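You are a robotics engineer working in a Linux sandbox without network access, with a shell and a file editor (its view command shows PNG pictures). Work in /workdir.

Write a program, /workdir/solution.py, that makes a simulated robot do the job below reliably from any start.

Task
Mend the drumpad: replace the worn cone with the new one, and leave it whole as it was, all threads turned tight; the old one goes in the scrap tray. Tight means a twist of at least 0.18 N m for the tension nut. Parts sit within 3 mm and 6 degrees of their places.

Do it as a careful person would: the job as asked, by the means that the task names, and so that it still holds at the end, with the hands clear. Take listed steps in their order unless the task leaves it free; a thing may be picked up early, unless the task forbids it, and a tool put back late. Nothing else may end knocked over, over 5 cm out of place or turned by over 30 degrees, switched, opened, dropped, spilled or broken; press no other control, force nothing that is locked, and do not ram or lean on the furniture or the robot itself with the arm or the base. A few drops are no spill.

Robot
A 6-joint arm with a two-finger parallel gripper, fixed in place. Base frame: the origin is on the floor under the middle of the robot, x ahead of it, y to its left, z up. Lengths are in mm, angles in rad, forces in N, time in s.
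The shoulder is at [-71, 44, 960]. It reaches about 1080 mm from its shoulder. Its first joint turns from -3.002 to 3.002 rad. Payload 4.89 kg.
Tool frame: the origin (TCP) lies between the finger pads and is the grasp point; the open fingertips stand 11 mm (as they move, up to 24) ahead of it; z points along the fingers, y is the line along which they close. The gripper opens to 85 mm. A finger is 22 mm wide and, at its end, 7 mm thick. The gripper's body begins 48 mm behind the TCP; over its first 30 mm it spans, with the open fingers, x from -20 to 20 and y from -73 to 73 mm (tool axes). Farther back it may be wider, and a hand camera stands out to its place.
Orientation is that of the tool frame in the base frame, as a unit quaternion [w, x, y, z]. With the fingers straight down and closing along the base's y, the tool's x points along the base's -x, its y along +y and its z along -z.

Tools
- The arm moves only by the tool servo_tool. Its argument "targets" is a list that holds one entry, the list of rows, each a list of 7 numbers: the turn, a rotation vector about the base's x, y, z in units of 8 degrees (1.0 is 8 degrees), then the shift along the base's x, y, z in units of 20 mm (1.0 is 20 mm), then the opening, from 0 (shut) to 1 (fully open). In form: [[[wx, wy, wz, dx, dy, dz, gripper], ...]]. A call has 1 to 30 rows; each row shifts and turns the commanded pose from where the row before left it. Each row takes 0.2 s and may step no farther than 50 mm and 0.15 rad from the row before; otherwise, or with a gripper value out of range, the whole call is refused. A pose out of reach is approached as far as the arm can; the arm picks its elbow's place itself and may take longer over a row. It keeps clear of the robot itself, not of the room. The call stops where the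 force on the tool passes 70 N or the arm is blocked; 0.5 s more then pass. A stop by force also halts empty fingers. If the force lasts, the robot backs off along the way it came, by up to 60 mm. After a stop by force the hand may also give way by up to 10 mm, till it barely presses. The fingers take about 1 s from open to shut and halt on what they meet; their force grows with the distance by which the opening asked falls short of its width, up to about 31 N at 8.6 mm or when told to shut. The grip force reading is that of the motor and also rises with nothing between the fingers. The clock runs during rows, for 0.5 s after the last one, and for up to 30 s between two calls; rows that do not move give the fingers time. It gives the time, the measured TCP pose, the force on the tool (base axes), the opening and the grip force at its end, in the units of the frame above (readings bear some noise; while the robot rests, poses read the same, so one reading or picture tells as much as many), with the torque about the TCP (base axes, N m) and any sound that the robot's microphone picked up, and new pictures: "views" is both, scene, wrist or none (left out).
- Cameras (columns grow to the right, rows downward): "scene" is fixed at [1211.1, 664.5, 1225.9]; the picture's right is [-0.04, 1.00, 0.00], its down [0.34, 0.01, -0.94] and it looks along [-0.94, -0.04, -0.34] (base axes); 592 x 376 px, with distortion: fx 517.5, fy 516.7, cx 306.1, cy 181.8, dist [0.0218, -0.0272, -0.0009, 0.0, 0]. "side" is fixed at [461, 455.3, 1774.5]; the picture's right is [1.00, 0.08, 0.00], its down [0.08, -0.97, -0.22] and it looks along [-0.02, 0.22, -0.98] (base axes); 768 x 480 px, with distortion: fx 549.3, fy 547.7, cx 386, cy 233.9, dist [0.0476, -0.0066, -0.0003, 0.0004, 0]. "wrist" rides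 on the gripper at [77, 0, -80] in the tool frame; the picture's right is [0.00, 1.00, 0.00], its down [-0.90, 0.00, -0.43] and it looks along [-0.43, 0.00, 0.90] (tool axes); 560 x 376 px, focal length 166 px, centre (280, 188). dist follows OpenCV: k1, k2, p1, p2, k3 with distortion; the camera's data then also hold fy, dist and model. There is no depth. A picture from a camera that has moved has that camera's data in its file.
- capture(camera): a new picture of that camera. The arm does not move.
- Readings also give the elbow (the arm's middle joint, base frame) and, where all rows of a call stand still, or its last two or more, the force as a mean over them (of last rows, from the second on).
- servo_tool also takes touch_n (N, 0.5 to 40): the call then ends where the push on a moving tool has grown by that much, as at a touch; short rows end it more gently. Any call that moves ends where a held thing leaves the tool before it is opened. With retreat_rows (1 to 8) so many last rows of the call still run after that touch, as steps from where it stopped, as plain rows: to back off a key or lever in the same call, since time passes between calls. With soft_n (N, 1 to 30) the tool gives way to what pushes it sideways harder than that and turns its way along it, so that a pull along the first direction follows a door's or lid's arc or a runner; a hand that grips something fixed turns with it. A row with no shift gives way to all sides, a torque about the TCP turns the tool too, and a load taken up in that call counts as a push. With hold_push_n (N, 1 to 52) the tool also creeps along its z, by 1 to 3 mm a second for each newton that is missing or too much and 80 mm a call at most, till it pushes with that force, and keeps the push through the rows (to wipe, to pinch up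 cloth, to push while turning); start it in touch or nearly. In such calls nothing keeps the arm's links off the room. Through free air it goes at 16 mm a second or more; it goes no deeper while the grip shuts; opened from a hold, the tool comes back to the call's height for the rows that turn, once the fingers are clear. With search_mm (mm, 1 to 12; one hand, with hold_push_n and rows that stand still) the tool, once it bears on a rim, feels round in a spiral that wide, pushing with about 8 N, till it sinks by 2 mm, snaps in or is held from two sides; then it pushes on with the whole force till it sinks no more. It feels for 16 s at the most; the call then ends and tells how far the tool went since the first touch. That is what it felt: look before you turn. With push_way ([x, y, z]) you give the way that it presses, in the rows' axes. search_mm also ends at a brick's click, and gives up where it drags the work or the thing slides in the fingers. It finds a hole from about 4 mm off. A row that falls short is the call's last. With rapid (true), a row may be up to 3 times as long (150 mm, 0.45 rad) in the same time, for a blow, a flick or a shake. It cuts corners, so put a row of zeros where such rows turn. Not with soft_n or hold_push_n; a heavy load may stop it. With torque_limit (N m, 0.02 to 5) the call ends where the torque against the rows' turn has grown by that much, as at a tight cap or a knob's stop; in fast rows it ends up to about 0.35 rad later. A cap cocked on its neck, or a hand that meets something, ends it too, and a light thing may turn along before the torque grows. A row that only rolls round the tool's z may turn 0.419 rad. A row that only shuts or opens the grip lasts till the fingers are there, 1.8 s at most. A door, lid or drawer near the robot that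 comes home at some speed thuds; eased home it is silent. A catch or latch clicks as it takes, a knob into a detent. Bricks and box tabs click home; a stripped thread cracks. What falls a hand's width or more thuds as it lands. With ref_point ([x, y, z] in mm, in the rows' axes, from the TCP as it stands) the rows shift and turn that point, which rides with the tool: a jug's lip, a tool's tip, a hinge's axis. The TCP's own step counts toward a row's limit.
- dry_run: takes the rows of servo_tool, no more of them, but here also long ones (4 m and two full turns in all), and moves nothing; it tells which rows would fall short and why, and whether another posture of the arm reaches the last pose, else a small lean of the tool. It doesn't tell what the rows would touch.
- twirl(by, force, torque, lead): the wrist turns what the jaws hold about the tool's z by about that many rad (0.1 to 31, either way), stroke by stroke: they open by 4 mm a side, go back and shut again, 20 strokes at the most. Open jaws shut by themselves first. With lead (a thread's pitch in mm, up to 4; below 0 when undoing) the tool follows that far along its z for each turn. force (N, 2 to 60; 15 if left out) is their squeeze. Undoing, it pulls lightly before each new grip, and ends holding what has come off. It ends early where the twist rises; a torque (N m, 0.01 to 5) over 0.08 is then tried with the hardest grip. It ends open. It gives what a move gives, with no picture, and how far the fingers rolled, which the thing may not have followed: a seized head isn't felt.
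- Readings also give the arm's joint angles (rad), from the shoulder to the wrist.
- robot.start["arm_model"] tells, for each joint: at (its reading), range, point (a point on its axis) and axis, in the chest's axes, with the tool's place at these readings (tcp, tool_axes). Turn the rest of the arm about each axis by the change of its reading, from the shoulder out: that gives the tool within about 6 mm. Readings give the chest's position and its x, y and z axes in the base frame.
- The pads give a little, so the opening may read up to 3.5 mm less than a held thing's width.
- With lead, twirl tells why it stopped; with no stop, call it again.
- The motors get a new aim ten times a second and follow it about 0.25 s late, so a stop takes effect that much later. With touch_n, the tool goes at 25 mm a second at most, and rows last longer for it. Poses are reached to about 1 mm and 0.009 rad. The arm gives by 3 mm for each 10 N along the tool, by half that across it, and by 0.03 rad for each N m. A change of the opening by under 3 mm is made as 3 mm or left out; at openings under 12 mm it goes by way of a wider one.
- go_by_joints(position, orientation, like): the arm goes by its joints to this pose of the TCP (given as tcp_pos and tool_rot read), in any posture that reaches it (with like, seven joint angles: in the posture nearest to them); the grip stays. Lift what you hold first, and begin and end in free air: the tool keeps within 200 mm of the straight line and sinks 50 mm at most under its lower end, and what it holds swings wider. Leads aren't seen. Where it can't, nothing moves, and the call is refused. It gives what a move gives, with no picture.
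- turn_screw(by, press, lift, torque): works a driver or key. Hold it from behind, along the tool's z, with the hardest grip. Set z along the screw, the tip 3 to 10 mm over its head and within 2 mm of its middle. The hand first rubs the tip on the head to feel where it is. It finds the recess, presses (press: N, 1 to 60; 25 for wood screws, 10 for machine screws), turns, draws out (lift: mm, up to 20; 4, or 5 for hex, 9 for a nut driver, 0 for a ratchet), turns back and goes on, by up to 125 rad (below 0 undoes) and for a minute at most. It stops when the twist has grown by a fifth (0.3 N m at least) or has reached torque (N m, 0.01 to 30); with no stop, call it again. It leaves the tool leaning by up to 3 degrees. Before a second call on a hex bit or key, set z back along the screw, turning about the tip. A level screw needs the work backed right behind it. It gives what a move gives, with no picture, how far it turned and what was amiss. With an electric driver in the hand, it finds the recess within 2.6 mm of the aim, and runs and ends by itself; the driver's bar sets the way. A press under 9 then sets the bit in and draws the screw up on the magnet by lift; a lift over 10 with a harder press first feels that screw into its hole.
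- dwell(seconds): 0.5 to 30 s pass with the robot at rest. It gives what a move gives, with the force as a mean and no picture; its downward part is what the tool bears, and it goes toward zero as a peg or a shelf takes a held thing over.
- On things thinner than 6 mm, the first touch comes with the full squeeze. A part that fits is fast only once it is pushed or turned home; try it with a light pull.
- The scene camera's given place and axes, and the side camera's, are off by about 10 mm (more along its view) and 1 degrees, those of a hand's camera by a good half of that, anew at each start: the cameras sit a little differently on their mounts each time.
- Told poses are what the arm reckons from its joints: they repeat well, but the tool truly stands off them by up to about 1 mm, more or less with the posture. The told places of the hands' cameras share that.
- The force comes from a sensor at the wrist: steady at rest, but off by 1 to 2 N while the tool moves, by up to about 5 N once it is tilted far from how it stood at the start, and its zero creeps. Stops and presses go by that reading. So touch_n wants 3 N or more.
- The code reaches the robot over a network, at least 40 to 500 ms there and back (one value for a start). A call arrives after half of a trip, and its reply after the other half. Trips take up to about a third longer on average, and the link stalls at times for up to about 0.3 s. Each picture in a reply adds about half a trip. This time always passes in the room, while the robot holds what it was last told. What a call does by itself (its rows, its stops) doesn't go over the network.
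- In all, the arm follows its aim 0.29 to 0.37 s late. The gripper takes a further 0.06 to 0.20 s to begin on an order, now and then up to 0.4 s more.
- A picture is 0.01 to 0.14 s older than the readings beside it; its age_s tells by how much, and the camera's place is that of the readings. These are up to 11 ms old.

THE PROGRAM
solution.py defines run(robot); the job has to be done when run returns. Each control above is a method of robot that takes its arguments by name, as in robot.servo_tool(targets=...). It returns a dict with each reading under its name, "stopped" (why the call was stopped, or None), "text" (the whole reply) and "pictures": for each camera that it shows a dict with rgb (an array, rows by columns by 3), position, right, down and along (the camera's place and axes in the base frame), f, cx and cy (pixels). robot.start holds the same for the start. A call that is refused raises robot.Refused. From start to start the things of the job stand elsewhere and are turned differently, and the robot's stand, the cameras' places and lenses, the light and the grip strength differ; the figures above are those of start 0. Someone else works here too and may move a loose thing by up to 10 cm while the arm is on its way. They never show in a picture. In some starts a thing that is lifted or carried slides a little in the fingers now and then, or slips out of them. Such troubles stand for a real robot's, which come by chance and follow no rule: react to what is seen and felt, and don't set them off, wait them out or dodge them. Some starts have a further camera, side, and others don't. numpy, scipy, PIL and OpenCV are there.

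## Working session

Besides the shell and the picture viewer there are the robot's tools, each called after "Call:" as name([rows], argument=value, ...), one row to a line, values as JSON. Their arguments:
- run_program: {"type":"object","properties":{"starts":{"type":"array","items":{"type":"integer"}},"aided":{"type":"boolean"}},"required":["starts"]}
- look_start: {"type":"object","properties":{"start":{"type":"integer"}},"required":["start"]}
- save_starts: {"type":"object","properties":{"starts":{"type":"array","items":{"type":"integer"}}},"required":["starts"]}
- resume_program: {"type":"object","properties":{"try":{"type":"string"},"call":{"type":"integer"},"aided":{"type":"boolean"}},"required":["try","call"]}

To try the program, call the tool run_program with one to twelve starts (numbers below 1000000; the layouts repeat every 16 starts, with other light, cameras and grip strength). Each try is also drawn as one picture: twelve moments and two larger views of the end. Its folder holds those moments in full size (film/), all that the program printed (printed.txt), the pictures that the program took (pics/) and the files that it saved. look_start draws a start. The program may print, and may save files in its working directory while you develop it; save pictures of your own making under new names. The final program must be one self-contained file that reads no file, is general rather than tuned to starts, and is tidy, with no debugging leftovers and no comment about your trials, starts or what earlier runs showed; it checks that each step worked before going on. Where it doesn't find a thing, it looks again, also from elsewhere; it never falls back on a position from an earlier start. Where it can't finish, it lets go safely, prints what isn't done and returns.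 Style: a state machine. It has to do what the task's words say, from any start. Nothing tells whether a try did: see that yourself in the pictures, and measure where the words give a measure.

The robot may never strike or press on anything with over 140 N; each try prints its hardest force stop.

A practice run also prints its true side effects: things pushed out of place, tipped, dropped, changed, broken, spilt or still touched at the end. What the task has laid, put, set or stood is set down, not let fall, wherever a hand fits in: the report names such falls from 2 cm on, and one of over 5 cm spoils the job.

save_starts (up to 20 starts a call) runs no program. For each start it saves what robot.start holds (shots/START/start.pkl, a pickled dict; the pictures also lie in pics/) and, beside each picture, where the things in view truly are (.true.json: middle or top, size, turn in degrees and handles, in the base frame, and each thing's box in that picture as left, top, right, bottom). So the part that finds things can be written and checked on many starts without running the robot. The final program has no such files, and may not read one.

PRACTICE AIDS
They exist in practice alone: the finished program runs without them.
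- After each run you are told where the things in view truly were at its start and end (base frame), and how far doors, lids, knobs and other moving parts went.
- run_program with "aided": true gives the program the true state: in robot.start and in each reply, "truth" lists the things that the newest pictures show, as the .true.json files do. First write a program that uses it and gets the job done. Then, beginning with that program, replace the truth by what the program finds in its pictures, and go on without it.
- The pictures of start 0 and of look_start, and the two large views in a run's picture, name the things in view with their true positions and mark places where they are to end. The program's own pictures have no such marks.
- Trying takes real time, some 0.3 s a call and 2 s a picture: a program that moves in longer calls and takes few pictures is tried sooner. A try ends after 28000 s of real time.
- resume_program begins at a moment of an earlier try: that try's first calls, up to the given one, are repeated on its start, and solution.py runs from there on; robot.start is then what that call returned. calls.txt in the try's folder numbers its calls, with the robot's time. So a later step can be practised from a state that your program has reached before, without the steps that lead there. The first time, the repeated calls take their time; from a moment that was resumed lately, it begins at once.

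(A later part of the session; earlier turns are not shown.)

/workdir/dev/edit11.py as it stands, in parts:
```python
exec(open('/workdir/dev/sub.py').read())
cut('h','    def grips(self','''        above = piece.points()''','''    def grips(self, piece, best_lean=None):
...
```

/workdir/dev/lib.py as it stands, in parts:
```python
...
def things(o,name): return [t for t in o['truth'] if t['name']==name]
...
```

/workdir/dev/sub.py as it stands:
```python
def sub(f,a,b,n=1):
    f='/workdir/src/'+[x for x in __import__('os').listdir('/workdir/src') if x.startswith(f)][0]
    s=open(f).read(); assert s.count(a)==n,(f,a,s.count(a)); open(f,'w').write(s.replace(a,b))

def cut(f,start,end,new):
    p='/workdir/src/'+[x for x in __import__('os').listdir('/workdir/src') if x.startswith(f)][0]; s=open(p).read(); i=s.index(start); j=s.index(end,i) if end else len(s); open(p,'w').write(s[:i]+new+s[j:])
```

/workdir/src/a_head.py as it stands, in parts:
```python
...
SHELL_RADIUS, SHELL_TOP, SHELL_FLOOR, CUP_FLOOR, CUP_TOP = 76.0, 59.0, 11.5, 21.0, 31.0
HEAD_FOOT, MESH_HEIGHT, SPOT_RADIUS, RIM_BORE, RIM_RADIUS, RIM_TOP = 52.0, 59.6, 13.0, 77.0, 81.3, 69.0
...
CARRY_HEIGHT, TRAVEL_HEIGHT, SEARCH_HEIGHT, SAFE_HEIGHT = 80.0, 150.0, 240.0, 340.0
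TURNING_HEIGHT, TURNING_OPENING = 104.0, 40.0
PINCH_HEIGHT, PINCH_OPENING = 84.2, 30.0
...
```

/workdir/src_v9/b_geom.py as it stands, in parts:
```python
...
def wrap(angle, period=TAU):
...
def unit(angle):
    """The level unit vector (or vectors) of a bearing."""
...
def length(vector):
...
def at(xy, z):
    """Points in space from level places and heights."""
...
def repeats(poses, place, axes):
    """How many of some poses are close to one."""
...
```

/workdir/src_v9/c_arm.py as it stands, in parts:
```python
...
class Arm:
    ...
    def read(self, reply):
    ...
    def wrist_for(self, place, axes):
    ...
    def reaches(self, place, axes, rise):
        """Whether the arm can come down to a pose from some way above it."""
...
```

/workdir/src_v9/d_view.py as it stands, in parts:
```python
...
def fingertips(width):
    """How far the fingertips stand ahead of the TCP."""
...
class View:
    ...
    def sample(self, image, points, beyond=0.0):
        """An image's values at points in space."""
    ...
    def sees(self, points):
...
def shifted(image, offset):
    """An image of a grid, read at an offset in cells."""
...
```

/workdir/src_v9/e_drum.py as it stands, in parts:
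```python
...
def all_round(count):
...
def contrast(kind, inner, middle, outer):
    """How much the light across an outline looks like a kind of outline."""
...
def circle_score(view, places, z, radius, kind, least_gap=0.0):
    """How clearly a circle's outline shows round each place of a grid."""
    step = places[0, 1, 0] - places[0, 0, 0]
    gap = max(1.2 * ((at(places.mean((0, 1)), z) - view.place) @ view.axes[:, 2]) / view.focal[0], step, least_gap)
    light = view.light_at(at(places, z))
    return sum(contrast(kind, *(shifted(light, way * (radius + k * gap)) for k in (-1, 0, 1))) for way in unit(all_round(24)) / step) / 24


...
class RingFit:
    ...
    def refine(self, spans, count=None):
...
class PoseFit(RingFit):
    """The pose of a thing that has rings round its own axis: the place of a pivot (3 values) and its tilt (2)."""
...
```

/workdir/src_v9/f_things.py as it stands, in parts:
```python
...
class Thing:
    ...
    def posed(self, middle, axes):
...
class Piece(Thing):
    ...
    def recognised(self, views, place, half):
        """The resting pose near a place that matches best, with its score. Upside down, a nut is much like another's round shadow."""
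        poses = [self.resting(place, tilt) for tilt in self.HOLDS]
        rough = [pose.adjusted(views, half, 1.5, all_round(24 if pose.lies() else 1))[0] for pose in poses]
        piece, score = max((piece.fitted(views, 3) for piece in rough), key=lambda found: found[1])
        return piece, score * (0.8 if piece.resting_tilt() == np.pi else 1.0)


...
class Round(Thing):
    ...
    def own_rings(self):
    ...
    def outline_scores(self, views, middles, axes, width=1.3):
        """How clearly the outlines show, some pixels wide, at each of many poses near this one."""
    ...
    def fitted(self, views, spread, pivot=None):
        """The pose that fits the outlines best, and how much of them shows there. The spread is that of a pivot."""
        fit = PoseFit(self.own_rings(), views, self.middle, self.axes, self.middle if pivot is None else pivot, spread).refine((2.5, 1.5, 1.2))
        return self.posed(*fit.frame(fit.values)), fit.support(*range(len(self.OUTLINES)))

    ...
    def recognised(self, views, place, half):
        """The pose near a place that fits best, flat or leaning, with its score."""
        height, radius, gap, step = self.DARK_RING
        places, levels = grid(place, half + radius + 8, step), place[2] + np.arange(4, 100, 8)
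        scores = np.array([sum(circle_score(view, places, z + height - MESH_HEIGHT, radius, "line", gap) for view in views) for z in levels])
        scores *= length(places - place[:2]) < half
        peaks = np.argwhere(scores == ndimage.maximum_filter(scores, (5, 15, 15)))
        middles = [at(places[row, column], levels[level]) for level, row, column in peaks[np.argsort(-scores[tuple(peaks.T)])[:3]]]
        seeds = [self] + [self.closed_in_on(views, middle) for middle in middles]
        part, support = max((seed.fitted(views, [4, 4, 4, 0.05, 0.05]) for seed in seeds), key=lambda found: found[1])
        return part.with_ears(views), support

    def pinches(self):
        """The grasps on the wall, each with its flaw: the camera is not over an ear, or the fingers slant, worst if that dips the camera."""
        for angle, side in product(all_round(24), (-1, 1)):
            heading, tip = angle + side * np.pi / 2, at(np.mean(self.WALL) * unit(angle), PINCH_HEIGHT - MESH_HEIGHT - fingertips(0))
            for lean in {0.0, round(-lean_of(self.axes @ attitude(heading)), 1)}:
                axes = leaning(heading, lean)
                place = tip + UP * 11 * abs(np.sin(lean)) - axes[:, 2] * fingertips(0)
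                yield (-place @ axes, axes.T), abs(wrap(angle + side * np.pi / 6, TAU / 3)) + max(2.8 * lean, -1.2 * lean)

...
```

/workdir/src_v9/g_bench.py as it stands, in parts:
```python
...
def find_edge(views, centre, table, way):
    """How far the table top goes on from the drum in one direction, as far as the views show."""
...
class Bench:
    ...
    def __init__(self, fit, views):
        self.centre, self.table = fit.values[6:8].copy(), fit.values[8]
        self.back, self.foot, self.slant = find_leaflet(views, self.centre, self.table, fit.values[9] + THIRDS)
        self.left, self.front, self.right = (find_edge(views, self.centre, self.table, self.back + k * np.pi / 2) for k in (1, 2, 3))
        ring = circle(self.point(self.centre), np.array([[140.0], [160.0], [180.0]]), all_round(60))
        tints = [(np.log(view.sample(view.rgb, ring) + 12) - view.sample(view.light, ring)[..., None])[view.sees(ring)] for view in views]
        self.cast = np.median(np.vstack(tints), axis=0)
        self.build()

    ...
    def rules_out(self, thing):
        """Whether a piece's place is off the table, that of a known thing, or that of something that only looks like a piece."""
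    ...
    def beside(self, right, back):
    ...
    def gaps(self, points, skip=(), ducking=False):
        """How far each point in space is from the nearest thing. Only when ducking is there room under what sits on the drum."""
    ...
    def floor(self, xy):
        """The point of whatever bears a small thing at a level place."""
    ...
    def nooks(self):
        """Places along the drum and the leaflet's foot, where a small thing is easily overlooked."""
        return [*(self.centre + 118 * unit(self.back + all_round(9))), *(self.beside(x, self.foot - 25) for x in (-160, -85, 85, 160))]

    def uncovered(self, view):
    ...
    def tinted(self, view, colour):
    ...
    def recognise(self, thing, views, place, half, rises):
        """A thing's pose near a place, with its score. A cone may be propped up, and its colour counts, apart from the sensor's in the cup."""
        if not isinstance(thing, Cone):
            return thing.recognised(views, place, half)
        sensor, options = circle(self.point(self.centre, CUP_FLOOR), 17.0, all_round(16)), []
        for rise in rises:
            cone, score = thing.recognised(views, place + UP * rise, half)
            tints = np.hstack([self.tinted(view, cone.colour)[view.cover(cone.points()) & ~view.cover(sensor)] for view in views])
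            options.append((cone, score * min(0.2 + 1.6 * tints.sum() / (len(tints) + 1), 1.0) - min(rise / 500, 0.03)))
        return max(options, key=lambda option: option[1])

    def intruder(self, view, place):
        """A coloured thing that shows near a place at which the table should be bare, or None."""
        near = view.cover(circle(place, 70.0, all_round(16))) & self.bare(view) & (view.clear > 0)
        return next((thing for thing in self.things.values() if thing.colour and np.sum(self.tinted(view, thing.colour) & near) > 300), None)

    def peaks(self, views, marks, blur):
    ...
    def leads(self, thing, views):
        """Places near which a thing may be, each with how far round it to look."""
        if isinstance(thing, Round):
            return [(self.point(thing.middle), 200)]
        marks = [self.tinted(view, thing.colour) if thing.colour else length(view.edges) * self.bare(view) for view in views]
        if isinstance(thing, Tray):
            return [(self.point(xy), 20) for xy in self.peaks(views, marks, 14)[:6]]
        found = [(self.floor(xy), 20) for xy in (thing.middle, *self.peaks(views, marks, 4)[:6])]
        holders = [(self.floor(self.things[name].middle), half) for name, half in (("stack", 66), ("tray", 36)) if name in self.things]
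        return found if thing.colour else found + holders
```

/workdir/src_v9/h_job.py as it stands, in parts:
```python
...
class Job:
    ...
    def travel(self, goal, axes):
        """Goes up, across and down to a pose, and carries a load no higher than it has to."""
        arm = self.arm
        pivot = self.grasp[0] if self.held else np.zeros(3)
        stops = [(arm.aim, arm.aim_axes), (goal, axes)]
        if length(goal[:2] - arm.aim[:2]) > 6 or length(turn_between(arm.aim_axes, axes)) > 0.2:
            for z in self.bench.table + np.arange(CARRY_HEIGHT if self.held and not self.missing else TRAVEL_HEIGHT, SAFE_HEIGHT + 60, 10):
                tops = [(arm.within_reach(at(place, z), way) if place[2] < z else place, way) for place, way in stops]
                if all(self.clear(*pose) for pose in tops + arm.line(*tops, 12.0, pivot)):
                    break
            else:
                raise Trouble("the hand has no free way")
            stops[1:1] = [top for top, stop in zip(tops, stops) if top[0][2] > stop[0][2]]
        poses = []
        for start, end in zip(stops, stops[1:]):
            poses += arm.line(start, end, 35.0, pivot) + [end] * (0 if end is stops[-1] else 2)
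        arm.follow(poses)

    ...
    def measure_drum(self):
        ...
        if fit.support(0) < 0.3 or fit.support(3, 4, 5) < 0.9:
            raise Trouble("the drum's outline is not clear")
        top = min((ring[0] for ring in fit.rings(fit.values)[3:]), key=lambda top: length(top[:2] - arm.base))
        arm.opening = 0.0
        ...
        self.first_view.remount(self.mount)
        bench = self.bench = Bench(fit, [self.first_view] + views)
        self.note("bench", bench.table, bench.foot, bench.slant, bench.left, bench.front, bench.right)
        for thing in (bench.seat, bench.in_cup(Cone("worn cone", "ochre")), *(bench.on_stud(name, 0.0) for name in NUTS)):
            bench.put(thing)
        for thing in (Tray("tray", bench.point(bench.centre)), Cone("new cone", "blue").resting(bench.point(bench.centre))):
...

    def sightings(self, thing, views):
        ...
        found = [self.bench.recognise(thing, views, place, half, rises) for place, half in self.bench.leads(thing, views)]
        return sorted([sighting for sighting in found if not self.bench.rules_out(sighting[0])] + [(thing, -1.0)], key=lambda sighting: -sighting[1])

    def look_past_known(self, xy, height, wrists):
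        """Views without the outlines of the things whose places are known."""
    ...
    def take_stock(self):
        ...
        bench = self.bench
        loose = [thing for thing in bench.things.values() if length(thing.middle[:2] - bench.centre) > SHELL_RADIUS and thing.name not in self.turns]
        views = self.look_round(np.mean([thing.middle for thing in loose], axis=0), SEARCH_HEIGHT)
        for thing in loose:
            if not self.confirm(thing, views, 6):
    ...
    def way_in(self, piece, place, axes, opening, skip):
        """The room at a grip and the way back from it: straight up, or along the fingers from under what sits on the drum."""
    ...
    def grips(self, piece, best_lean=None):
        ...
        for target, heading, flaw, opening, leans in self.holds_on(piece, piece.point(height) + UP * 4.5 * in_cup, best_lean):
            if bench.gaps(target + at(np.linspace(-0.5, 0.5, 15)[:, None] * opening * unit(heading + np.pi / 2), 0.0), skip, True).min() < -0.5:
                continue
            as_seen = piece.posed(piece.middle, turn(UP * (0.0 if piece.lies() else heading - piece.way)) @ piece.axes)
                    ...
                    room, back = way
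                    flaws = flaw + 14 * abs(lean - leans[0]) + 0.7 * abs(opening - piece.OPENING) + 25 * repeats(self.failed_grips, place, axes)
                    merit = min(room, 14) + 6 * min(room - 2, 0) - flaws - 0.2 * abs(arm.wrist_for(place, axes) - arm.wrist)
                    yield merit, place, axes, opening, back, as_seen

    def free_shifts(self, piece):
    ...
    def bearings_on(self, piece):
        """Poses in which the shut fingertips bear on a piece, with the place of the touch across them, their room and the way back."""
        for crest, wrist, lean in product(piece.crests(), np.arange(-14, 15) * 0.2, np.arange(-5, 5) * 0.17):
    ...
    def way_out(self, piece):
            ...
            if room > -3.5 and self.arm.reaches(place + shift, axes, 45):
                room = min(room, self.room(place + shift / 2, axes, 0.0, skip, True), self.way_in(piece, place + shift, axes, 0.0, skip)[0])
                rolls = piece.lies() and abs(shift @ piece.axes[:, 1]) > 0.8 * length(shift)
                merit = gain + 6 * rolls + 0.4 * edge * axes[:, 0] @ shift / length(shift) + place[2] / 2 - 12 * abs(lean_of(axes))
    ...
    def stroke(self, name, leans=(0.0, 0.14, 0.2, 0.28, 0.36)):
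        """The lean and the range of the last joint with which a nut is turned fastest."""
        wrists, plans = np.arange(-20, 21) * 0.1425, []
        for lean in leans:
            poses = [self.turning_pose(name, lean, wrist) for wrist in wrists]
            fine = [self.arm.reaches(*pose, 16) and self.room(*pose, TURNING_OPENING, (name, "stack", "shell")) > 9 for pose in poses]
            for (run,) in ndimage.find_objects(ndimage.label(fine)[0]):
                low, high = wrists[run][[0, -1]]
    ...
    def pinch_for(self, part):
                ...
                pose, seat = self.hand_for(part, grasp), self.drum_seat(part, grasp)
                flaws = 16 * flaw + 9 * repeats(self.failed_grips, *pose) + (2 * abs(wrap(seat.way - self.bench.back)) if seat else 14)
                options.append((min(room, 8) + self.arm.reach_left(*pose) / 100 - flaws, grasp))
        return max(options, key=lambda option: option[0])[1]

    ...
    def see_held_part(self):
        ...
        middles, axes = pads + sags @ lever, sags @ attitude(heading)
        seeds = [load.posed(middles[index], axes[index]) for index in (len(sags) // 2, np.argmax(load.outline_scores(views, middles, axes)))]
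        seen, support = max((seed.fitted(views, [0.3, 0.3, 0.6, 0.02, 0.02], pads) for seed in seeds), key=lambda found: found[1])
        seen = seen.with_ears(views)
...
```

```bash
cd /workdir; python - <<'E'
exec(open('dev/sub.py').read())
sub('e','''    return sum(contrast(kind, *(shifted(light, way * (radius + k * gap)) for k in (-1, 0, 1))) for way in unit(all_round(24)) / step) / 24
''','''    ways = unit(all_round(24)) / step
    return sum(contrast(kind, *(shifted(light, way * (radius + k * gap)) for k in (-1, 0, 1))) for way in ways) / len(ways)
''')
sub('f','''"""The resting pose near a place that matches best, with its score. Upside down, a nut is much like another's round shadow."""''',
 '''"""The resting pose near a place that matches best, with its score. An upturned nut is much like a round shadow."""''')
sub('f','''        fit = PoseFit(self.own_rings(), views, self.middle, self.axes, self.middle if pivot is None else pivot, spread).refine((2.5, 1.5, 1.2))
''','''        pivot = self.middle if pivot is None else pivot
        fit = PoseFit(self.own_rings(), views, self.middle, self.axes, pivot, spread).refine((2.5, 1.5, 1.2))
''')
sub('f','''        scores = np.array([sum(circle_score(view, places, z + height - MESH_HEIGHT, radius, "line", gap) for view in views) for z in levels])
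''','''        scores = np.array([sum(circle_score(view, places, z + height - MESH_HEIGHT, radius, "line", gap) for view in views)
                           for z in levels])
''')
sub('f','''"""The grasps on the wall, each with its flaw: the camera is not over an ear, or the fingers slant, worst if that dips the camera."""''',
 '''"""The grasps on the wall, each with its flaw: the camera is not over an ear, or the fingers slant, above all toward it."""''')
sub('f','''            heading, tip = angle + side * np.pi / 2, at(np.mean(self.WALL) * unit(angle), PINCH_HEIGHT - MESH_HEIGHT - fingertips(0))
''','''            heading = angle + side * np.pi / 2
            tip = at(np.mean(self.WALL) * unit(angle), PINCH_HEIGHT - MESH_HEIGHT - fingertips(0))
''')
sub('f','''"""The grasps on the wall, each with its flaw: the camera is not over an ear, or the fingers slant, above all toward it."""''',
 '''"""The grasps on the wall, each with its flaw: the camera is not over an ear, or a slant of the fingers dips it."""''')
sub('g','''        self.left, self.front, self.right = (find_edge(views, self.centre, self.table, self.back + k * np.pi / 2) for k in (1, 2, 3))
''','''        self.left, self.front, self.right = (find_edge(views, self.centre, self.table, self.back + way) for way in all_round(4)[1:])
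''')
sub('g','''        tints = [(np.log(view.sample(view.rgb, ring) + 12) - view.sample(view.light, ring)[..., None])[view.sees(ring)] for view in views]
''','''        tints = [(np.log(view.sample(view.rgb, ring) + 12) - view.sample(view.light, ring)[..., None])[view.sees(ring)]
                 for view in views]
''')
sub('g','''        return [*(self.centre + 118 * unit(self.back + all_round(9))), *(self.beside(x, self.foot - 25) for x in (-160, -85, 85, 160))]
''','''        by_drum = self.centre + 118 * unit(self.back + all_round(9))
        return [*by_drum, *(self.beside(x, self.foot - 25) for x in (-160, -85, 85, 160))]
''')
sub('g','''"""A thing's pose near a place, with its score. A cone may be propped up, and its colour counts, apart from the sensor's in the cup."""''',
'''"""A thing's pose near a place, with its score. A cone may be propped up, and its colour counts, but not in the cup."""''')
sub('g','''        return next((thing for thing in self.things.values() if thing.colour and np.sum(self.tinted(view, thing.colour) & near) > 300), None)
''','''        coloured = (thing for thing in self.things.values() if thing.colour)
        return next((thing for thing in coloured if np.sum(self.tinted(view, thing.colour) & near) > 300), None)
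''')
sub('g','''        holders = [(self.floor(self.things[name].middle), half) for name, half in (("stack", 66), ("tray", 36)) if name in self.things]
''','''        holders = [(self.floor(self.things[name].middle), half)
                   for name, half in (("stack", 66), ("tray", 36)) if name in self.things]
''')
sub('h','''            for z in self.bench.table + np.arange(CARRY_HEIGHT if self.held and not self.missing else TRAVEL_HEIGHT, SAFE_HEIGHT + 60, 10):
''','''            lowest = CARRY_HEIGHT if self.held and not self.missing else TRAVEL_HEIGHT
            for z in self.bench.table + np.arange(lowest, SAFE_HEIGHT + 60, 10):
''')
sub('h','''        return sorted([sighting for sighting in found if not self.bench.rules_out(sighting[0])] + [(thing, -1.0)], key=lambda sighting: -sighting[1])
''','''        possible = [(pose, score) for pose, score in found if not self.bench.rules_out(pose)]
        return sorted(possible + [(thing, -1.0)], key=lambda sighting: -sighting[1])
''')
sub('h','''        bench = self.bench
        for index, xy in enumerate((thing.middle[:2], bench.beside(-150, -20), bench.beside(20, -110), bench.beside(140, 30))):
            views = self.look_past_known(xy, SEARCH_HEIGHT - 30 * self.vain_searches, np.array([-1.57, 1.57]) + 0.5 * self.vain_searches)
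''','''        bench, wrists = self.bench, np.array([-1.57, 1.57]) + 0.5 * self.vain_searches
        for index, xy in enumerate((thing.middle[:2], bench.beside(-150, -20), bench.beside(20, -110), bench.beside(140, 30))):
            views = self.look_past_known(xy, SEARCH_HEIGHT - 30 * self.vain_searches, wrists)
''')
sub('h','''        loose = [thing for thing in bench.things.values() if length(thing.middle[:2] - bench.centre) > SHELL_RADIUS and thing.name not in self.turns]
''','''        loose = [thing for thing in bench.things.values()
                 if length(thing.middle[:2] - bench.centre) > SHELL_RADIUS and thing.name not in self.turns]
''')
sub('h','''            if bench.gaps(target + at(np.linspace(-0.5, 0.5, 15)[:, None] * opening * unit(heading + np.pi / 2), 0.0), skip, True).min() < -0.5:
''','''            between_jaws = target + at(np.linspace(-0.5, 0.5, 15)[:, None] * opening * unit(heading + np.pi / 2), 0.0)
            if bench.gaps(between_jaws, skip, True).min() < -0.5:
''')
sub('h','''                    flaws = flaw + 14 * abs(lean - leans[0]) + 0.7 * abs(opening - piece.OPENING) + 25 * repeats(self.failed_grips, place, axes)
                    merit = min(room, 14) + 6 * min(room - 2, 0) - flaws - 0.2 * abs(arm.wrist_for(place, axes) - arm.wrist)
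                    yield merit, place, axes, opening, back, as_seen
''','''                    flaws = flaw + 14 * abs(lean - leans[0]) + 0.7 * abs(opening - piece.OPENING)
                    flaws += 25 * repeats(self.failed_grips, place, axes) + 0.2 * abs(arm.wrist_for(place, axes) - arm.wrist)
                    yield min(room, 14) + 6 * min(room - 2, 0) - flaws, place, axes, opening, back, as_seen
''')
sub('h','''"""Poses in which the shut fingertips bear on a piece, with the place of the touch across them, their room and the way back."""''',
'''"""Poses in which the shut fingertips bear on a piece, with where across them they touch, their room and the way back."""''')
sub('h','''                room = min(room, self.room(place + shift / 2, axes, 0.0, skip, True), self.way_in(piece, place + shift, axes, 0.0, skip)[0])
''','''                room_at_end = self.way_in(piece, place + shift, axes, 0.0, skip)[0]
                room = min(room, self.room(place + shift / 2, axes, 0.0, skip, True), room_at_end)
''')
sub('h','''            fine = [self.arm.reaches(*pose, 16) and self.room(*pose, TURNING_OPENING, (name, "stack", "shell")) > 9 for pose in poses]
''','''            fine = [self.arm.reaches(*pose, 16) and self.room(*pose, TURNING_OPENING, skip) > 9 for pose in poses]
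''')
sub('h','''        wrists, plans = np.arange(-20, 21) * 0.1425, []
''','''        wrists, plans, skip = np.arange(-20, 21) * 0.1425, [], (name, "stack", "shell")
''')
sub('h','''                flaws = 16 * flaw + 9 * repeats(self.failed_grips, *pose) + (2 * abs(wrap(seat.way - self.bench.back)) if seat else 14)
''','''                flaws = 16 * flaw + 9 * repeats(self.failed_grips, *pose)
                flaws += 2 * abs(wrap(seat.way - self.bench.back)) if seat else 14
''')
sub('h','''        seeds = [load.posed(middles[index], axes[index]) for index in (len(sags) // 2, np.argmax(load.outline_scores(views, middles, axes)))]
''','''        clearest = np.argmax(load.outline_scores(views, middles, axes))
        seeds = [load.posed(middles[index], axes[index]) for index in (len(sags) // 2, clearest)]
''')
E
python dev/build.py final; python dev/lint.py; timeout 500 python dev/plan.py 2>&1 | grep -c TROUBLE; python dev/build.py +dev/x_drop4.py
```

```text
unused arg seen_from values
unused arg rings values
unused arg contour eye
unused arg contour eye
[]
0
```

Call:
run_program(starts=[170,171,173,174,177,186], aided=true)

```text
start 170: the program ran to its end; ended at 2858 s after 1363 calls; force stops 0; side effects: none; picture: runs/042_start170/film.png
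truly, at the start (base frame, mm): new cone middle [483.0, 805.0, 758.0], turned 89.0 degrees; mesh head middle [330.0, 823.0, 800.0], turned 45.0 degrees; drum hoop middle [322.0, 831.0, 806.0], turned 45.0 degrees; tension nut middle [259.0, 894.0, 817.0], turned 45.0 degrees; tension nut middle [304.0, 726.0, 817.0], turned 45.0 degrees; tension nut middle [426.0, 849.0, 817.0], turned 45.0 degrees; scrap tray top [266.0, 615.0, 744.0], turned 26.0 degrees
truly, at the end (base frame, mm): new cone middle [483.0, 805.0, 758.0], turned 89.0 degrees; mesh head middle [330.0, 823.0, 800.0], turned 45.0 degrees; drum hoop middle [322.0, 831.0, 806.0], turned 45.0 degrees; tension nut middle [87.0, 778.0, 751.0], turned -130.0 degrees; tension nut middle [304.0, 726.0, 817.0], turned 45.0 degrees; tension nut middle [426.0, 849.0, 817.0], turned 45.0 degrees; scrap tray top [265.0, 615.0, 744.0], turned 26.0 degrees; leaflet middle [185.0, 1013.0, 873.0], turned 44.0 degrees; scrap tray middle [265.0, 615.0, 755.0], turned 26.0 degrees
The first nut is nowhere to be seen.
Not done: first nut: put aside; second nut: put aside; third nut: put aside; bench: take s

start 171: the program ran to its end; ended at 619 s after 270 calls; force stops 0; side effects: pad head is still touched; pad hoop is still touched; picture: runs/042_start171/film.png
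truly, at the start (base frame, mm): new cone middle [183.0, 721.0, 758.0], turned -37.0 degrees; mesh head middle [294.0, 717.0, 800.0], turned 45.0 degrees; drum hoop middle [286.0, 725.0, 806.0], turned 45.0 degrees; tension nut middle [223.0, 788.0, 817.0], turned 45.0 degrees; tension nut middle [268.0, 620.0, 817.0], turned 45.0 degrees; tension nut middle [391.0, 743.0, 817.0], turned 45.0 degrees; scrap tray top [182.0, 571.0, 744.0], turned -146.0 degrees; scrap tray middle [182.0, 571.0, 755.0], turned -146.0 degrees; leaflet middle [58.0, 836.0, 873.0], turned 46.0 degrees
truly, at the end (base frame, mm): new cone middle [294.0, 718.0, 779.0], turned -17.0 degrees; mesh head middle [414.0, 867.0, 789.0], turned 104.0 degrees; drum hoop middle [403.0, 866.0, 795.0], turned 104.0 degrees; tension nut middle [134.0, 667.0, 757.0], turned 168.0 degrees; tension nut middle [304.0, 566.0, 757.0], turned 76.0 degrees; tension nut middle [444.0, 707.0, 757.0], turned 136.0 degrees; worn cone middle [183.0, 573.0, 762.0], turned 45.0 degrees; scrap tray top [182.0, 571.0, 744.0], turned -146.0 degrees; scrap tray middle [182.0, 571.0, 755.0], turned -146.0 degrees; leaflet middle [58.0, 836.0, 873.0], turned 46.0 degrees; yellow t-shirt middle [650.0, 1154.0, 766.0], its own corners (two of the hem, then the upper outer ends) [[643.0, 1172.0, 741.0], [626.0, 1107.0, 741.0], [616.0, 1066.0, 745.0], [655.0, 1253.0, 741.0]], the middle of its top edge [569.0, 1073.0, 741.0], 24% lying open

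start 173: the program ran to its end; ended at 931 s after 382 calls; force stops 0; side effects: pad head is still touched; pad hoop is still touched; picture: runs/042_start173/film.png
truly, at the start (base frame, mm): new cone middle [428.0, 538.0, 758.0], turned 43.0 degrees; mesh head middle [400.0, 682.0, 800.0], turned 45.0 degrees; drum hoop middle [392.0, 690.0, 806.0], turned 45.0 degrees; tension nut middle [330.0, 752.0, 817.0], turned 45.0 degrees; tension nut middle [374.0, 585.0, 817.0], turned 45.0 degrees; tension nut middle [497.0, 708.0, 817.0], turned 45.0 degrees; scrap tray top [267.0, 567.0, 744.0], turned 63.0 degrees; leaflet middle [185.0, 784.0, 873.0], turned 45.0 degrees; scrap tray middle [267.0, 567.0, 755.0], turned 63.0 degrees
truly, at the end (base frame, mm): new cone middle [400.0, 682.0, 779.0], turned -24.0 degrees; mesh head middle [542.0, 822.0, 790.0], turned 89.0 degrees; drum hoop middle [530.0, 823.0, 795.0], turned 89.0 degrees; tension nut middle [270.0, 673.0, 757.0], turned 113.0 degrees; tension nut middle [360.0, 513.0, 757.0], turned 173.0 degrees; tension nut middle [549.0, 672.0, 757.0], turned 148.0 degrees; worn cone middle [276.0, 580.0, 762.0], turned 3.0 degrees; scrap tray top [267.0, 567.0, 744.0], turned 63.0 degrees; scrap tray middle [267.0, 567.0, 755.0], turned 63.0 degrees; leaflet middle [185.0, 784.0, 873.0], turned 45.0 degrees; yellow t-shirt middle [756.0, 1119.0, 766.0], its own corners (two of the hem, then the upper outer ends) [[749.0, 1137.0, 741.0], [732.0, 1071.0, 741.0], [722.0, 1031.0, 745.0], [761.0, 1217.0, 741.0]], the middle of its top edge [676.0, 1037.0, 741.0], 24% lying open

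start 174: the program ran to its end; ended at 929 s after 332 calls; force stops 0; side effects: pad head is still touched; pad hoop is still touched; picture: runs/042_start174/film.png
truly, at the start (base frame, mm): new cone middle [320.0, -908.0, 758.0], turned 7.0 degrees; mesh head middle [349.0, -765.0, 800.0], turned -90.0 degrees; drum hoop middle [361.0, -765.0, 806.0], turned -90.0 degrees; tension nut middle [449.0, -765.0, 817.0], turned -90.0 degrees; tension nut middle [299.0, -678.0, 817.0], turned -90.0 degrees; tension nut middle [299.0, -851.0, 817.0], turned -90.0 degrees; scrap tray top [323.0, -595.0, 744.0], turned -104.0 degrees; scrap tray middle [323.0, -595.0, 755.0], turned -104.0 degrees
truly, at the end (base frame, mm): new cone middle [350.0, -765.0, 779.0], turned 82.0 degrees; mesh head middle [198.0, -964.0, 790.0], turned -91.0 degrees; drum hoop middle [209.0, -965.0, 796.0], turned -91.0 degrees; tension nut middle [430.0, -625.0, 758.0], turned 37.0 degrees; tension nut middle [229.0, -675.0, 757.0], turned -60.0 degrees; tension nut middle [188.0, -815.0, 757.0], turned 14.0 degrees; worn cone middle [303.0, -587.0, 762.0], turned -41.0 degrees; scrap tray top [323.0, -595.0, 744.0], turned -104.0 degrees; scrap tray middle [323.0, -595.0, 755.0], turned -104.0 degrees; leaflet middle [590.0, -710.0, 873.0], turned -86.0 degrees

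start 177: the program ran to its end; ended at 1057 s after 400 calls; force stops 0; side effects: pad head is still touched; pad hoop is still touched; picture: runs/042_start177/film.png
truly, at the start (base frame, mm): new cone middle [805.0, 383.0, 758.0], turned 97.0 degrees; mesh head middle [865.0, 299.0, 800.0], turned 0.0 degrees; drum hoop middle [865.0, 310.0, 806.0], turned 0.0 degrees; tension nut middle [865.0, 399.0, 817.0], turned 0.0 degrees; tension nut middle [778.0, 249.0, 817.0], turned 0.0 degrees; tension nut middle [952.0, 249.0, 817.0], turned 0.0 degrees; scrap tray top [707.0, 295.0, 744.0], turned -95.0 degrees; scrap tray middle [707.0, 295.0, 755.0], turned -95.0 degrees
truly, at the end (base frame, mm): new cone middle [865.0, 298.0, 779.0], turned -165.0 degrees; mesh head middle [1025.0, 158.0, 789.0], turned -1.0 degrees; drum hoop middle [1026.0, 170.0, 795.0], turned -1.0 degrees; tension nut middle [736.0, 399.0, 757.0], turned 125.0 degrees; tension nut middle [775.0, 179.0, 757.0], turned 31.0 degrees; tension nut middle [946.0, 408.0, 757.0], turned 44.0 degrees; worn cone middle [722.0, 296.0, 758.0], turned 14.0 degrees; scrap tray top [707.0, 295.0, 744.0], turned -95.0 degrees; scrap tray middle [707.0, 295.0, 755.0], turned -95.0 degrees; leaflet middle [906.0, 562.0, 873.0], turned 1.0 degrees

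start 186: the program ran to its end; ended at 1082 s after 447 calls; force stops 0; side effects: pad head is still touched; pad hoop is still touched; picture: runs/042_start186/film.png
truly, at the start (base frame, mm): new cone middle [483.0, 805.0, 758.0], turned 89.0 degrees; mesh head middle [329.0, 823.0, 800.0], turned 45.0 degrees; drum hoop middle [321.0, 831.0, 806.0], turned 45.0 degrees; tension nut middle [259.0, 894.0, 817.0], turned 45.0 degrees; tension nut middle [303.0, 727.0, 817.0], turned 45.0 degrees; tension nut middle [426.0, 849.0, 817.0], turned 45.0 degrees; scrap tray top [266.0, 615.0, 744.0], turned 26.0 degrees
truly, at the end (base frame, mm): new cone middle [330.0, 823.0, 779.0], turned -57.0 degrees; mesh head middle [550.0, 850.0, 790.0], turned 44.0 degrees; drum hoop middle [543.0, 859.0, 796.0], turned 44.0 degrees; tension nut middle [201.0, 753.0, 757.0], turned 167.0 degrees; tension nut middle [361.0, 671.0, 757.0], turned 75.0 degrees; tension nut middle [460.0, 723.0, 757.0], turned 147.0 degrees; worn cone middle [268.0, 613.0, 762.0], turned -93.0 degrees; scrap tray top [266.0, 615.0, 744.0], turned 26.0 degrees; scrap tray middle [266.0, 615.0, 755.0], turned 26.0 degrees; leaflet middle [185.0, 1013.0, 873.0], turned 44.0 degrees
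```

```bash
cd /workdir; for d in runs/042_start*; do echo "== $d"; grep -E 'DROP| drag |!!|STOP|cone top|fit_part|give_up' $d/notes.txt | cut -c1-118 | head -24; done
```

```text
== runs/042_start170
 229 #77 !! put_aside Trouble('the first nut left the fingers')
 320 #121 !! take_piece Trouble('the grip on the first nut reads 0.0 mm')
 450 #188 drag [ 354.71 1023.56  752.4 ] -2.356 [  8.282 -30.91    0.   ] -0.68 [0. 0. 6.] 50.79
 465 #191 !! drag_piece Trouble("the fingers don't feel the first nut")
 659 #288 drag [ 354.21 1023.56  752.4 ] -2.356 [  8.282 -30.91    0.   ] -0.68 [0. 0. 6.] 50.79
 677 #291 !! drag_piece Trouble("the fingers don't feel the first nut")
 825 #368 drag [ 353.21 1022.06  752.4 ] -2.356 [ 22.627 -22.627   0.   ] -0.68 [0. 0. 6.] 50.79
 844 #373 !! drag_piece Trouble("the fingers don't feel the first nut")
 924 #412 drag [ 355.46 1024.06  752.4 ] -2.356 [  8.282 -30.91    0.   ] -0.68 [0. 0. 6.] 50.79
 943 #416 !! drag_piece Trouble("the fingers don't feel the first nut")
 981 #433 drag [ 353.71 1022.06  752.4 ] -2.356 [ 22.627 -22.627   0.   ] -0.68 [0. 0. 6.] 50.79
1000 #438 !! drag_piece Trouble("the fingers don't feel the first nut")
1048 #461 drag [ 354.21 1022.81  752.4 ] -2.356 [ 22.627 -22.627   0.   ] -0.68 [0. 0. 6.] 50.79
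1066 #464 !! drag_piece Trouble("the fingers don't feel the first nut")
1113 #487 !! take_piece Trouble('the hand has no room at the first nut')
1445 #658 !! take_piece Trouble('the grip on the first nut reads 0.0 mm')
1613 #743 drag [223.21 641.81 756.4 ] -1.087 [28.33  14.879  0.   ] -0.0 [0. 0. 6.] 53.1
1630 #746 !! drag_piece Trouble("the fingers don't feel the first nut")
1855 #858 !! take_piece Trouble('the grip on the first nut reads 0.0 mm')
2061 #959 !! take_piece Trouble('the hand has no room at the first nut')
2168 #1016 !! take_piece Trouble('the hand has no room at the first nut')
2579 #1223 drag [ 353.46 1021.81  752.4 ] -2.386 [ 21.939 -23.296   0.   ] -0.68 [0. 0. 6.] 50.79
2598 #1228 !! drag_piece Trouble("the fingers don't feel the first nut")
2648 #1251 !! take_piece Trouble('the hand has no room at the first nut')
== runs/042_start171
 355 #142 DROP worn cone [-10.228 -14.379] 126.384
 403 #166 DROP worn cone [-90.973  -2.766] 113.334
 480 #202 DROP new cone [-51.288   4.686] 115.789
 529 #226 DROP new cone [-77.236  50.374] 106.64
 596 #257 cone top -0.3
 619 #270 > fit_part stack
== runs/042_start173
 388 #155 DROP worn cone [-33.118  10.235] 121.381
 439 #176 !! take_piece Trouble('the fingers met something on their way down')
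 554 #226 DROP worn cone [-160.511   15.815] 103.367
 605 #246 DROP new cone [-29.982   9.916] 114.847
 742 #300 DROP new cone [-46.519   7.522] 106.597
 904 #370 cone top -0.9
 931 #382 > fit_part stack
== runs/042_start174
 436 #149 DROP worn cone [-5.123 -4.113] 126.919
 580 #201 DROP worn cone [-121.367   -8.1  ] 119.994
 646 #226 DROP new cone [-31.499  -3.703] 104.926
 828 #291 DROP new cone [-143.697   52.395] 115.918
 902 #322 cone top -0.6
 928 #332 > fit_part stack
== runs/042_start177
 540 #187 DROP worn cone [-22.466  11.881] 113.384
 679 #245 DROP worn cone [-108.494   -2.014] 112.858
 740 #271 DROP new cone [-25.569   7.263] 115.293
 885 #330 DROP new cone [-99.955  53.828] 111.532
1033 #389 cone top -0.7
1056 #400 > fit_part stack
== runs/042_start186
 600 #210 DROP worn cone [-59.389 -16.874] 129.583
 754 #279 DROP worn cone [-65.184 -16.451] 120.727
 890 #346 DROP new cone [ 1.642 18.411] 124.073
 943 #372 DROP new cone [-130.397   39.084] 106.491
1064 #437 cone top -1.1
1082 #447 > fit_part stack
```

```bash
cd /workdir; ls; ls runs/042_start170; cat runs/042_start170/printed.txt | head -80; wc -l src/*.py
```

```text
dev
final_v8.py
overview.py
pics
runs
shots
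solution.py
src
src_v2
src_v3
src_v4
src_v5
src_v6
src_v7
src_v8
src_v9
start0
v
calls.txt
film
film.png
log.pkl
notes.txt
pics
printed.txt
solution.py
The first nut is nowhere to be seen.
Not done: first nut: put aside; second nut: put aside; third nut: put aside; bench: take s
    42 src/a_head.py
    58 src/b_geom.py
   174 src/c_arm.py
   130 src/d_view.py
   158 src/e_drum.py
   318 src/f_things.py
   226 src/g_bench.py
   987 src/h_job.py
  2093 total
```

```bash
cd /workdir; cat src/a_head.py src/b_*.py src/c_*.py
```

```text
"""Mends a mesh drumpad: takes it apart, swaps the worn cone for the new one and builds it up again.

Lengths are in mm and angles in rad. Heights of the parts count from the table top, with the drum whole.
"""
from contextlib import suppress
from copy import copy
from functools import cached_property
from itertools import product

import cv2
import numpy as np
from scipy import ndimage
from scipy.optimize import least_squares
from scipy.spatial.distance import cdist
from scipy.spatial.transform import Rotation

UP = np.array([0.0, 0.0, 1.0])
TAU = 2 * np.pi
THIRDS = np.arange(3) * TAU / 3

PADS = np.array([0.0, 0.0, 18.0])
CAMERA_PLACE = np.array([77.0, 0.0, -80.0])
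CAMERA_AXES = np.array([[0.0, 1.0, 0.0], [-0.903, 0.0, -0.43], [-0.43, 0.0, 0.903]]).T

USUAL_TABLE = 740.0
SHELL_RADIUS, SHELL_TOP, SHELL_FLOOR, CUP_FLOOR, CUP_TOP = 76.0, 59.0, 11.5, 21.0, 31.0
HEAD_FOOT, MESH_HEIGHT, SPOT_RADIUS, RIM_BORE, RIM_RADIUS, RIM_TOP = 52.0, 59.6, 13.0, 77.0, 81.3, 69.0
HOOP_FOOT, HOOP_TOP, HOOP_BORE, HOOP_RADIUS = 56.0, 76.0, 82.0, 87.0
EAR_TOP, EAR_RADIUS, HOLE_RADIUS = 60.0, 9.4, 3.7
LUG_TOP, STUD_CIRCLE, STUD_TOP, THREAD_LENGTH, PITCH = 38.0, 100.0, 76.0, 6.0, 1.0
NUT_RADIUS, NUT_LENGTH, NUT_TOP = 12.8, 35.0, 95.0
TRAY_HALF, TRAY_TOP, TRAY_FLOOR = 50.0, 30.0, 4.0
LEAFLET_LEAN, LEAFLET_TOP = 0.505, 270.0

CARRY_HEIGHT, TRAVEL_HEIGHT, SEARCH_HEIGHT, SAFE_HEIGHT = 80.0, 150.0, 240.0, 340.0
TURNING_HEIGHT, TURNING_OPENING = 104.0, 40.0
PINCH_HEIGHT, PINCH_OPENING = 84.2, 30.0
TIGHT, TIGHT_ENOUGH = 0.34, 0.26
FAINT_EDGE = 0.022
MOST_TROUBLES, MOST_DRAGS, MOST_STEPS = 16, 20, 400

NUTS = ("first nut", "second nut", "third nut")

# ---------------------------------------------------------------- geometry

def wrap(angle, period=TAU):
    return (angle + period / 2) % period - period / 2


def unit(angle):
    """The level unit vector (or vectors) of a bearing."""
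    return np.stack([np.cos(angle), np.sin(angle)], -1)


def bearing(vector):
    return np.arctan2(vector[..., 1], vector[..., 0])


def length(vector):
    return np.linalg.norm(vector, axis=-1)


def at(xy, z):
    """Points in space from level places and heights."""
    xy = np.asarray(xy, float)[..., :2]
    return np.concatenate([xy, np.broadcast_to(z, xy.shape[:-1])[..., None]], -1)


def turn(vector):
    return Rotation.from_rotvec(vector).as_matrix()


def turn_between(start, end):
    return Rotation.from_matrix(end @ start.T).as_rotvec()


def attitude(heading, tilt=(0.0, 0.0, 0.0)):
    """Tool axes with the fingers down and the camera toward a heading, then tilted by a rotation vector."""
    return turn(tilt) @ turn(UP * heading) @ np.diag([1.0, -1.0, -1.0])


def leaning(heading, lean):
    """Tool axes with the fingers leaning away from the camera's side, their pads still upright."""
    return attitude(heading, at(unit(heading + np.pi / 2), 0.0) * lean)


def split(axes):
    """The heading and the tilt of tool axes."""
    normal = np.cross(-UP, axes[:, 2])
    tilt = normal * np.arctan2(length(normal), -axes[2, 2]) / max(length(normal), 1e-9)
    return bearing((turn(-tilt) @ axes)[:, 0]), tilt


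def lean_of(axes):
    return np.arctan2(-axes[2, 0], -axes[2, 2])


def repeats(poses, place, axes):
    """How many of some poses are close to one."""
    return sum(length(place - pose[0]) < 15 and length(turn_between(axes, pose[1])) < 0.3 for pose in poses)

# ---------------------------------------------------------------- the arm

class Trouble(Exception):
    """A step did not work."""


class Arm:
    """Moves the tool to absolute poses and keeps track of the pose that the robot aims at."""

    WRIST_LIMIT, STAND_RADIUS = 2.95, 470.0

    def __init__(self, robot):
        self.robot = robot
        self.read(robot.start)
        self.aim, self.aim_axes = self.place.copy(), self.axes.copy()
        self.opening, self.wary_moves = self.width, 0
        model = robot.start["arm_model"]
        joints = np.array(model["point"]) + robot.start["chest position"]
        across = np.array(model["axis"][1])
        self.base, self.shoulder_z = joints[0, :2], joints[1, 2]
        self.span = length(np.cross(joints[3] - joints[1], across)) + length(np.cross(joints[4] - joints[3], across))
        self.side_step = abs((joints[5] - joints[0]) @ across)
        self.wrist_step = abs((joints[6] - joints[5]) @ model["axis"][5])
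        self.hand_length = abs((np.array(model["tcp"]) - model["point"][5]) @ model["axis"][6])

    def read(self, reply):
        w, x, y, z = reply["tool_rot"]
        self.reply = reply
        self.place = np.array(reply["tcp_pos"], float)
        self.axes = Rotation.from_quat([x, y, z, w]).as_matrix()
        self.twist = float(np.array(reply["wrist_torque"]) @ -UP)
        self.width = reply["width"]
        self.squeeze = reply["finger_force"]
        self.wrist = reply["joint angles"][-1]
        self.stopped = reply["stopped"]

    def holds(self):
        return self.width > 3 and self.squeeze > 2

    def wrist_frame(self, place, axes):
        """The middle of the wrist at a pose, the bearing of the arm's plane and the axis of the last joint but one."""
        wrist = place - self.hand_length * axes[:, 2]
        offset = wrist[:2] - self.base
        swing = bearing(offset) - np.arcsin(self.side_step / max(length(offset), self.side_step + 1.0))
        slope = np.arctan2(axes[:2, 2] @ unit(swing), -axes[2, 2])
        return wrist, swing, at(np.cos(slope) * unit(swing), np.sin(slope))

    def housings(self, place, axes):
        """The middles of the wrist's three housings, the one at the forearm last."""
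        wrist, swing, outward = self.wrist_frame(place, axes)
        inner = wrist - self.wrist_step * outward
        return np.array([wrist, inner, inner - self.side_step * at(unit(swing + np.pi / 2), 0.0)])

    def reach_left(self, place, axes):
        return self.span - length(self.housings(place, axes)[2] - at(self.base, self.shoulder_z))

    def wrist_for(self, place, axes):
        inward = -self.wrist_frame(place, axes)[2]
        return np.arctan2(-inward @ axes[:, 1], inward @ axes[:, 0])

    def reaches(self, place, axes, rise):
        """Whether the arm can come down to a pose from some way above it."""
        off_stand = length(self.wrist_frame(place, axes)[0][:2] - self.base) > self.STAND_RADIUS
        return (off_stand and abs(self.wrist_for(place, axes)) < self.WRIST_LIMIT
                and min(self.reach_left(place, axes), self.reach_left(place + UP * rise, axes)) > 4.5)

    def homeward(self, xy):
        """The heading at which the last joint stands in the middle of its range."""
        return self.wrist_frame(at(xy, 0.0), attitude(0.0))[1] + np.pi

    def heading_for(self, xy, wrist):
        return self.homeward(xy) - wrist

    def within_reach(self, place, axes, spare=6.0):
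        """A place, drawn toward the base as far as the arm needs."""
        place = np.array(place, float)
        for _ in range(20):
            if (lacking := spare - self.reach_left(place, axes)) <= 0:
                break
            place[:2] += (lacking + 0.5) * unit(bearing(self.base - place[:2]))
        return place

    def row(self, shift=(0.0, 0.0, 0.0), spin=(0.0, 0.0, 0.0)):
        return [*(np.asarray(spin) / np.radians(8.0)), *(np.asarray(shift) / 20.0), min(self.opening / 85.0, 1.0)]

    def send(self, rows, **options):
        """Runs rows and says whether all of them ran."""
        for first in range(0, len(rows), 30):
            part = np.array(rows[first:first + 30], float)
            self.read(self.robot.servo_tool(targets=[part.tolist()], **options))
            for row in part:
                self.aim = self.aim + row[3:6] * 20.0
                self.aim_axes = turn(row[:3] * np.radians(8.0)) @ self.aim_axes
            astray = length(self.place - self.aim) > 12 or length(turn_between(self.axes, self.aim_axes)) > 0.1
            if self.stopped or astray or "out of reach" in self.reply["text"]:
                self.aim, self.aim_axes = self.place.copy(), self.axes.copy()
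                return False
        return True

    def rows_through(self, poses):
        rows, place, axes = [], self.aim, self.aim_axes
        for next_place, next_axes in poses:
            rows.append(self.row(next_place - place, turn_between(axes, next_axes)))
            place, axes = next_place, next_axes
        return rows

    def line(self, start, goal, step, pivot=(0.0, 0.0, 0.0)):
        """Poses that take a point of the tool along a straight line, turning the way that the last joint allows."""
        (heading, tilt), (goal_heading, goal_tilt) = split(start[1]), split(goal[1])
        about = wrap(self.homeward(goal[0]) - self.homeward(start[0])) - (self.wrist_for(*goal) - self.wrist_for(*start))
        sweep = about + wrap(goal_heading - heading - about)
        first, last = start[0] + start[1] @ pivot, goal[0] + goal[1] @ pivot
        way = length(last - first) + abs(sweep) * length(np.asarray(pivot))
        count = int(np.ceil(max(way / step, (abs(sweep) + length(goal_tilt - tilt)) / 0.14, 1) - 1e-6))
        parts = np.arange(1, count + 1) / count
        turned = [attitude(heading + sweep * part, tilt + (goal_tilt - tilt) * part) for part in parts]
        places = [self.within_reach(first + (last - first) * part - axes @ pivot, axes, 1.0) for part, axes in zip(parts, turned)]
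        return list(zip(places[:-1] + [goal[0]], turned))

    def trust_reading(self):
        """Pulls the aim toward the measured pose; right only while the tool touches nothing."""
        miss, twist = self.place - self.aim, turn_between(self.aim_axes, self.axes)
        self.aim = self.aim + miss * np.where(np.abs(miss) > 1.2, 0.9, 0.4)
        self.aim_axes = turn(twist * np.where(np.abs(twist) > 0.012, 0.9, 0.3)) @ self.aim_axes

    def follow(self, poses):
        """A move through free air. A wary one goes slowly and ends at a touch."""
        options, self.wary_moves = {"touch_n": 25.0} if self.wary_moves > 0 else {}, self.wary_moves - 1
        if not self.send(self.rows_through(poses), **options):
            raise Trouble("a move ended early: %s" % (self.stopped or "out of reach"))
        self.trust_reading()

    def move(self, place, axes=None, step=35.0):
        goal = np.asarray(place, float), self.aim_axes if axes is None else axes
        self.follow(self.line((self.aim, self.aim_axes), goal, step))

    def settle(self, place, axes, tolerance=0.5, angle=0.01):
        """A move that is repeated until the measured pose agrees."""
        for _ in range(4):
            if length((self.place - place) * (1, 1, 0.4)) < tolerance and length(turn_between(self.axes, axes)) < angle:
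                return
            self.move(place, axes)

    def swing(self, place, axes):
        """A move along an arc round the base, which keeps the arm off the robot's stand."""
        poses = self.line((self.aim, self.aim_axes), (place, axes), 30.0)
        start, goal = self.aim[:2] - self.base, place[:2] - self.base
        parts = np.arange(1, len(poses) + 1) / len(poses)
        radii = length(start) + (length(goal) - length(start)) * parts
        arc = self.base + radii[:, None] * unit(bearing(start) + wrap(bearing(goal) - bearing(start)) * parts)
        self.follow([(at(xy, pose[0][2]), pose[1]) for xy, pose in zip(arc, poses)])

    def feel(self, z, force=4.0, step=1.5, along=UP):
        """A slow move up or down along a line; says whether it ended at a touch."""
        count = int(np.ceil(max(abs(z - self.aim[2]) / step, 1)))
        return not self.send([self.row(along / along[2] * (z - self.aim[2]) / count)] * count, touch_n=force)

    def roll(self, angle, rise=0.0, pace=0.41, first=(), **options):
        """Turns the hand about the upright through the TCP, clockwise from above, after some first rows."""
        pace = pace if length(split(self.aim_axes)[1]) < 0.03 else min(pace, 0.145)
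        count = int(np.ceil(max(abs(angle) / pace, abs(rise), 1)))
        return self.send([*first] + [self.row(UP * rise / count, -UP * angle / count)] * count, **options)

    def grip_row(self, opening):
        self.opening = opening
        return self.row()

    def grip(self, opening):
        self.send([self.grip_row(opening)])

    def rest(self):
        """Stands still for a steady reading."""
        self.send([self.row()] * 2)
```

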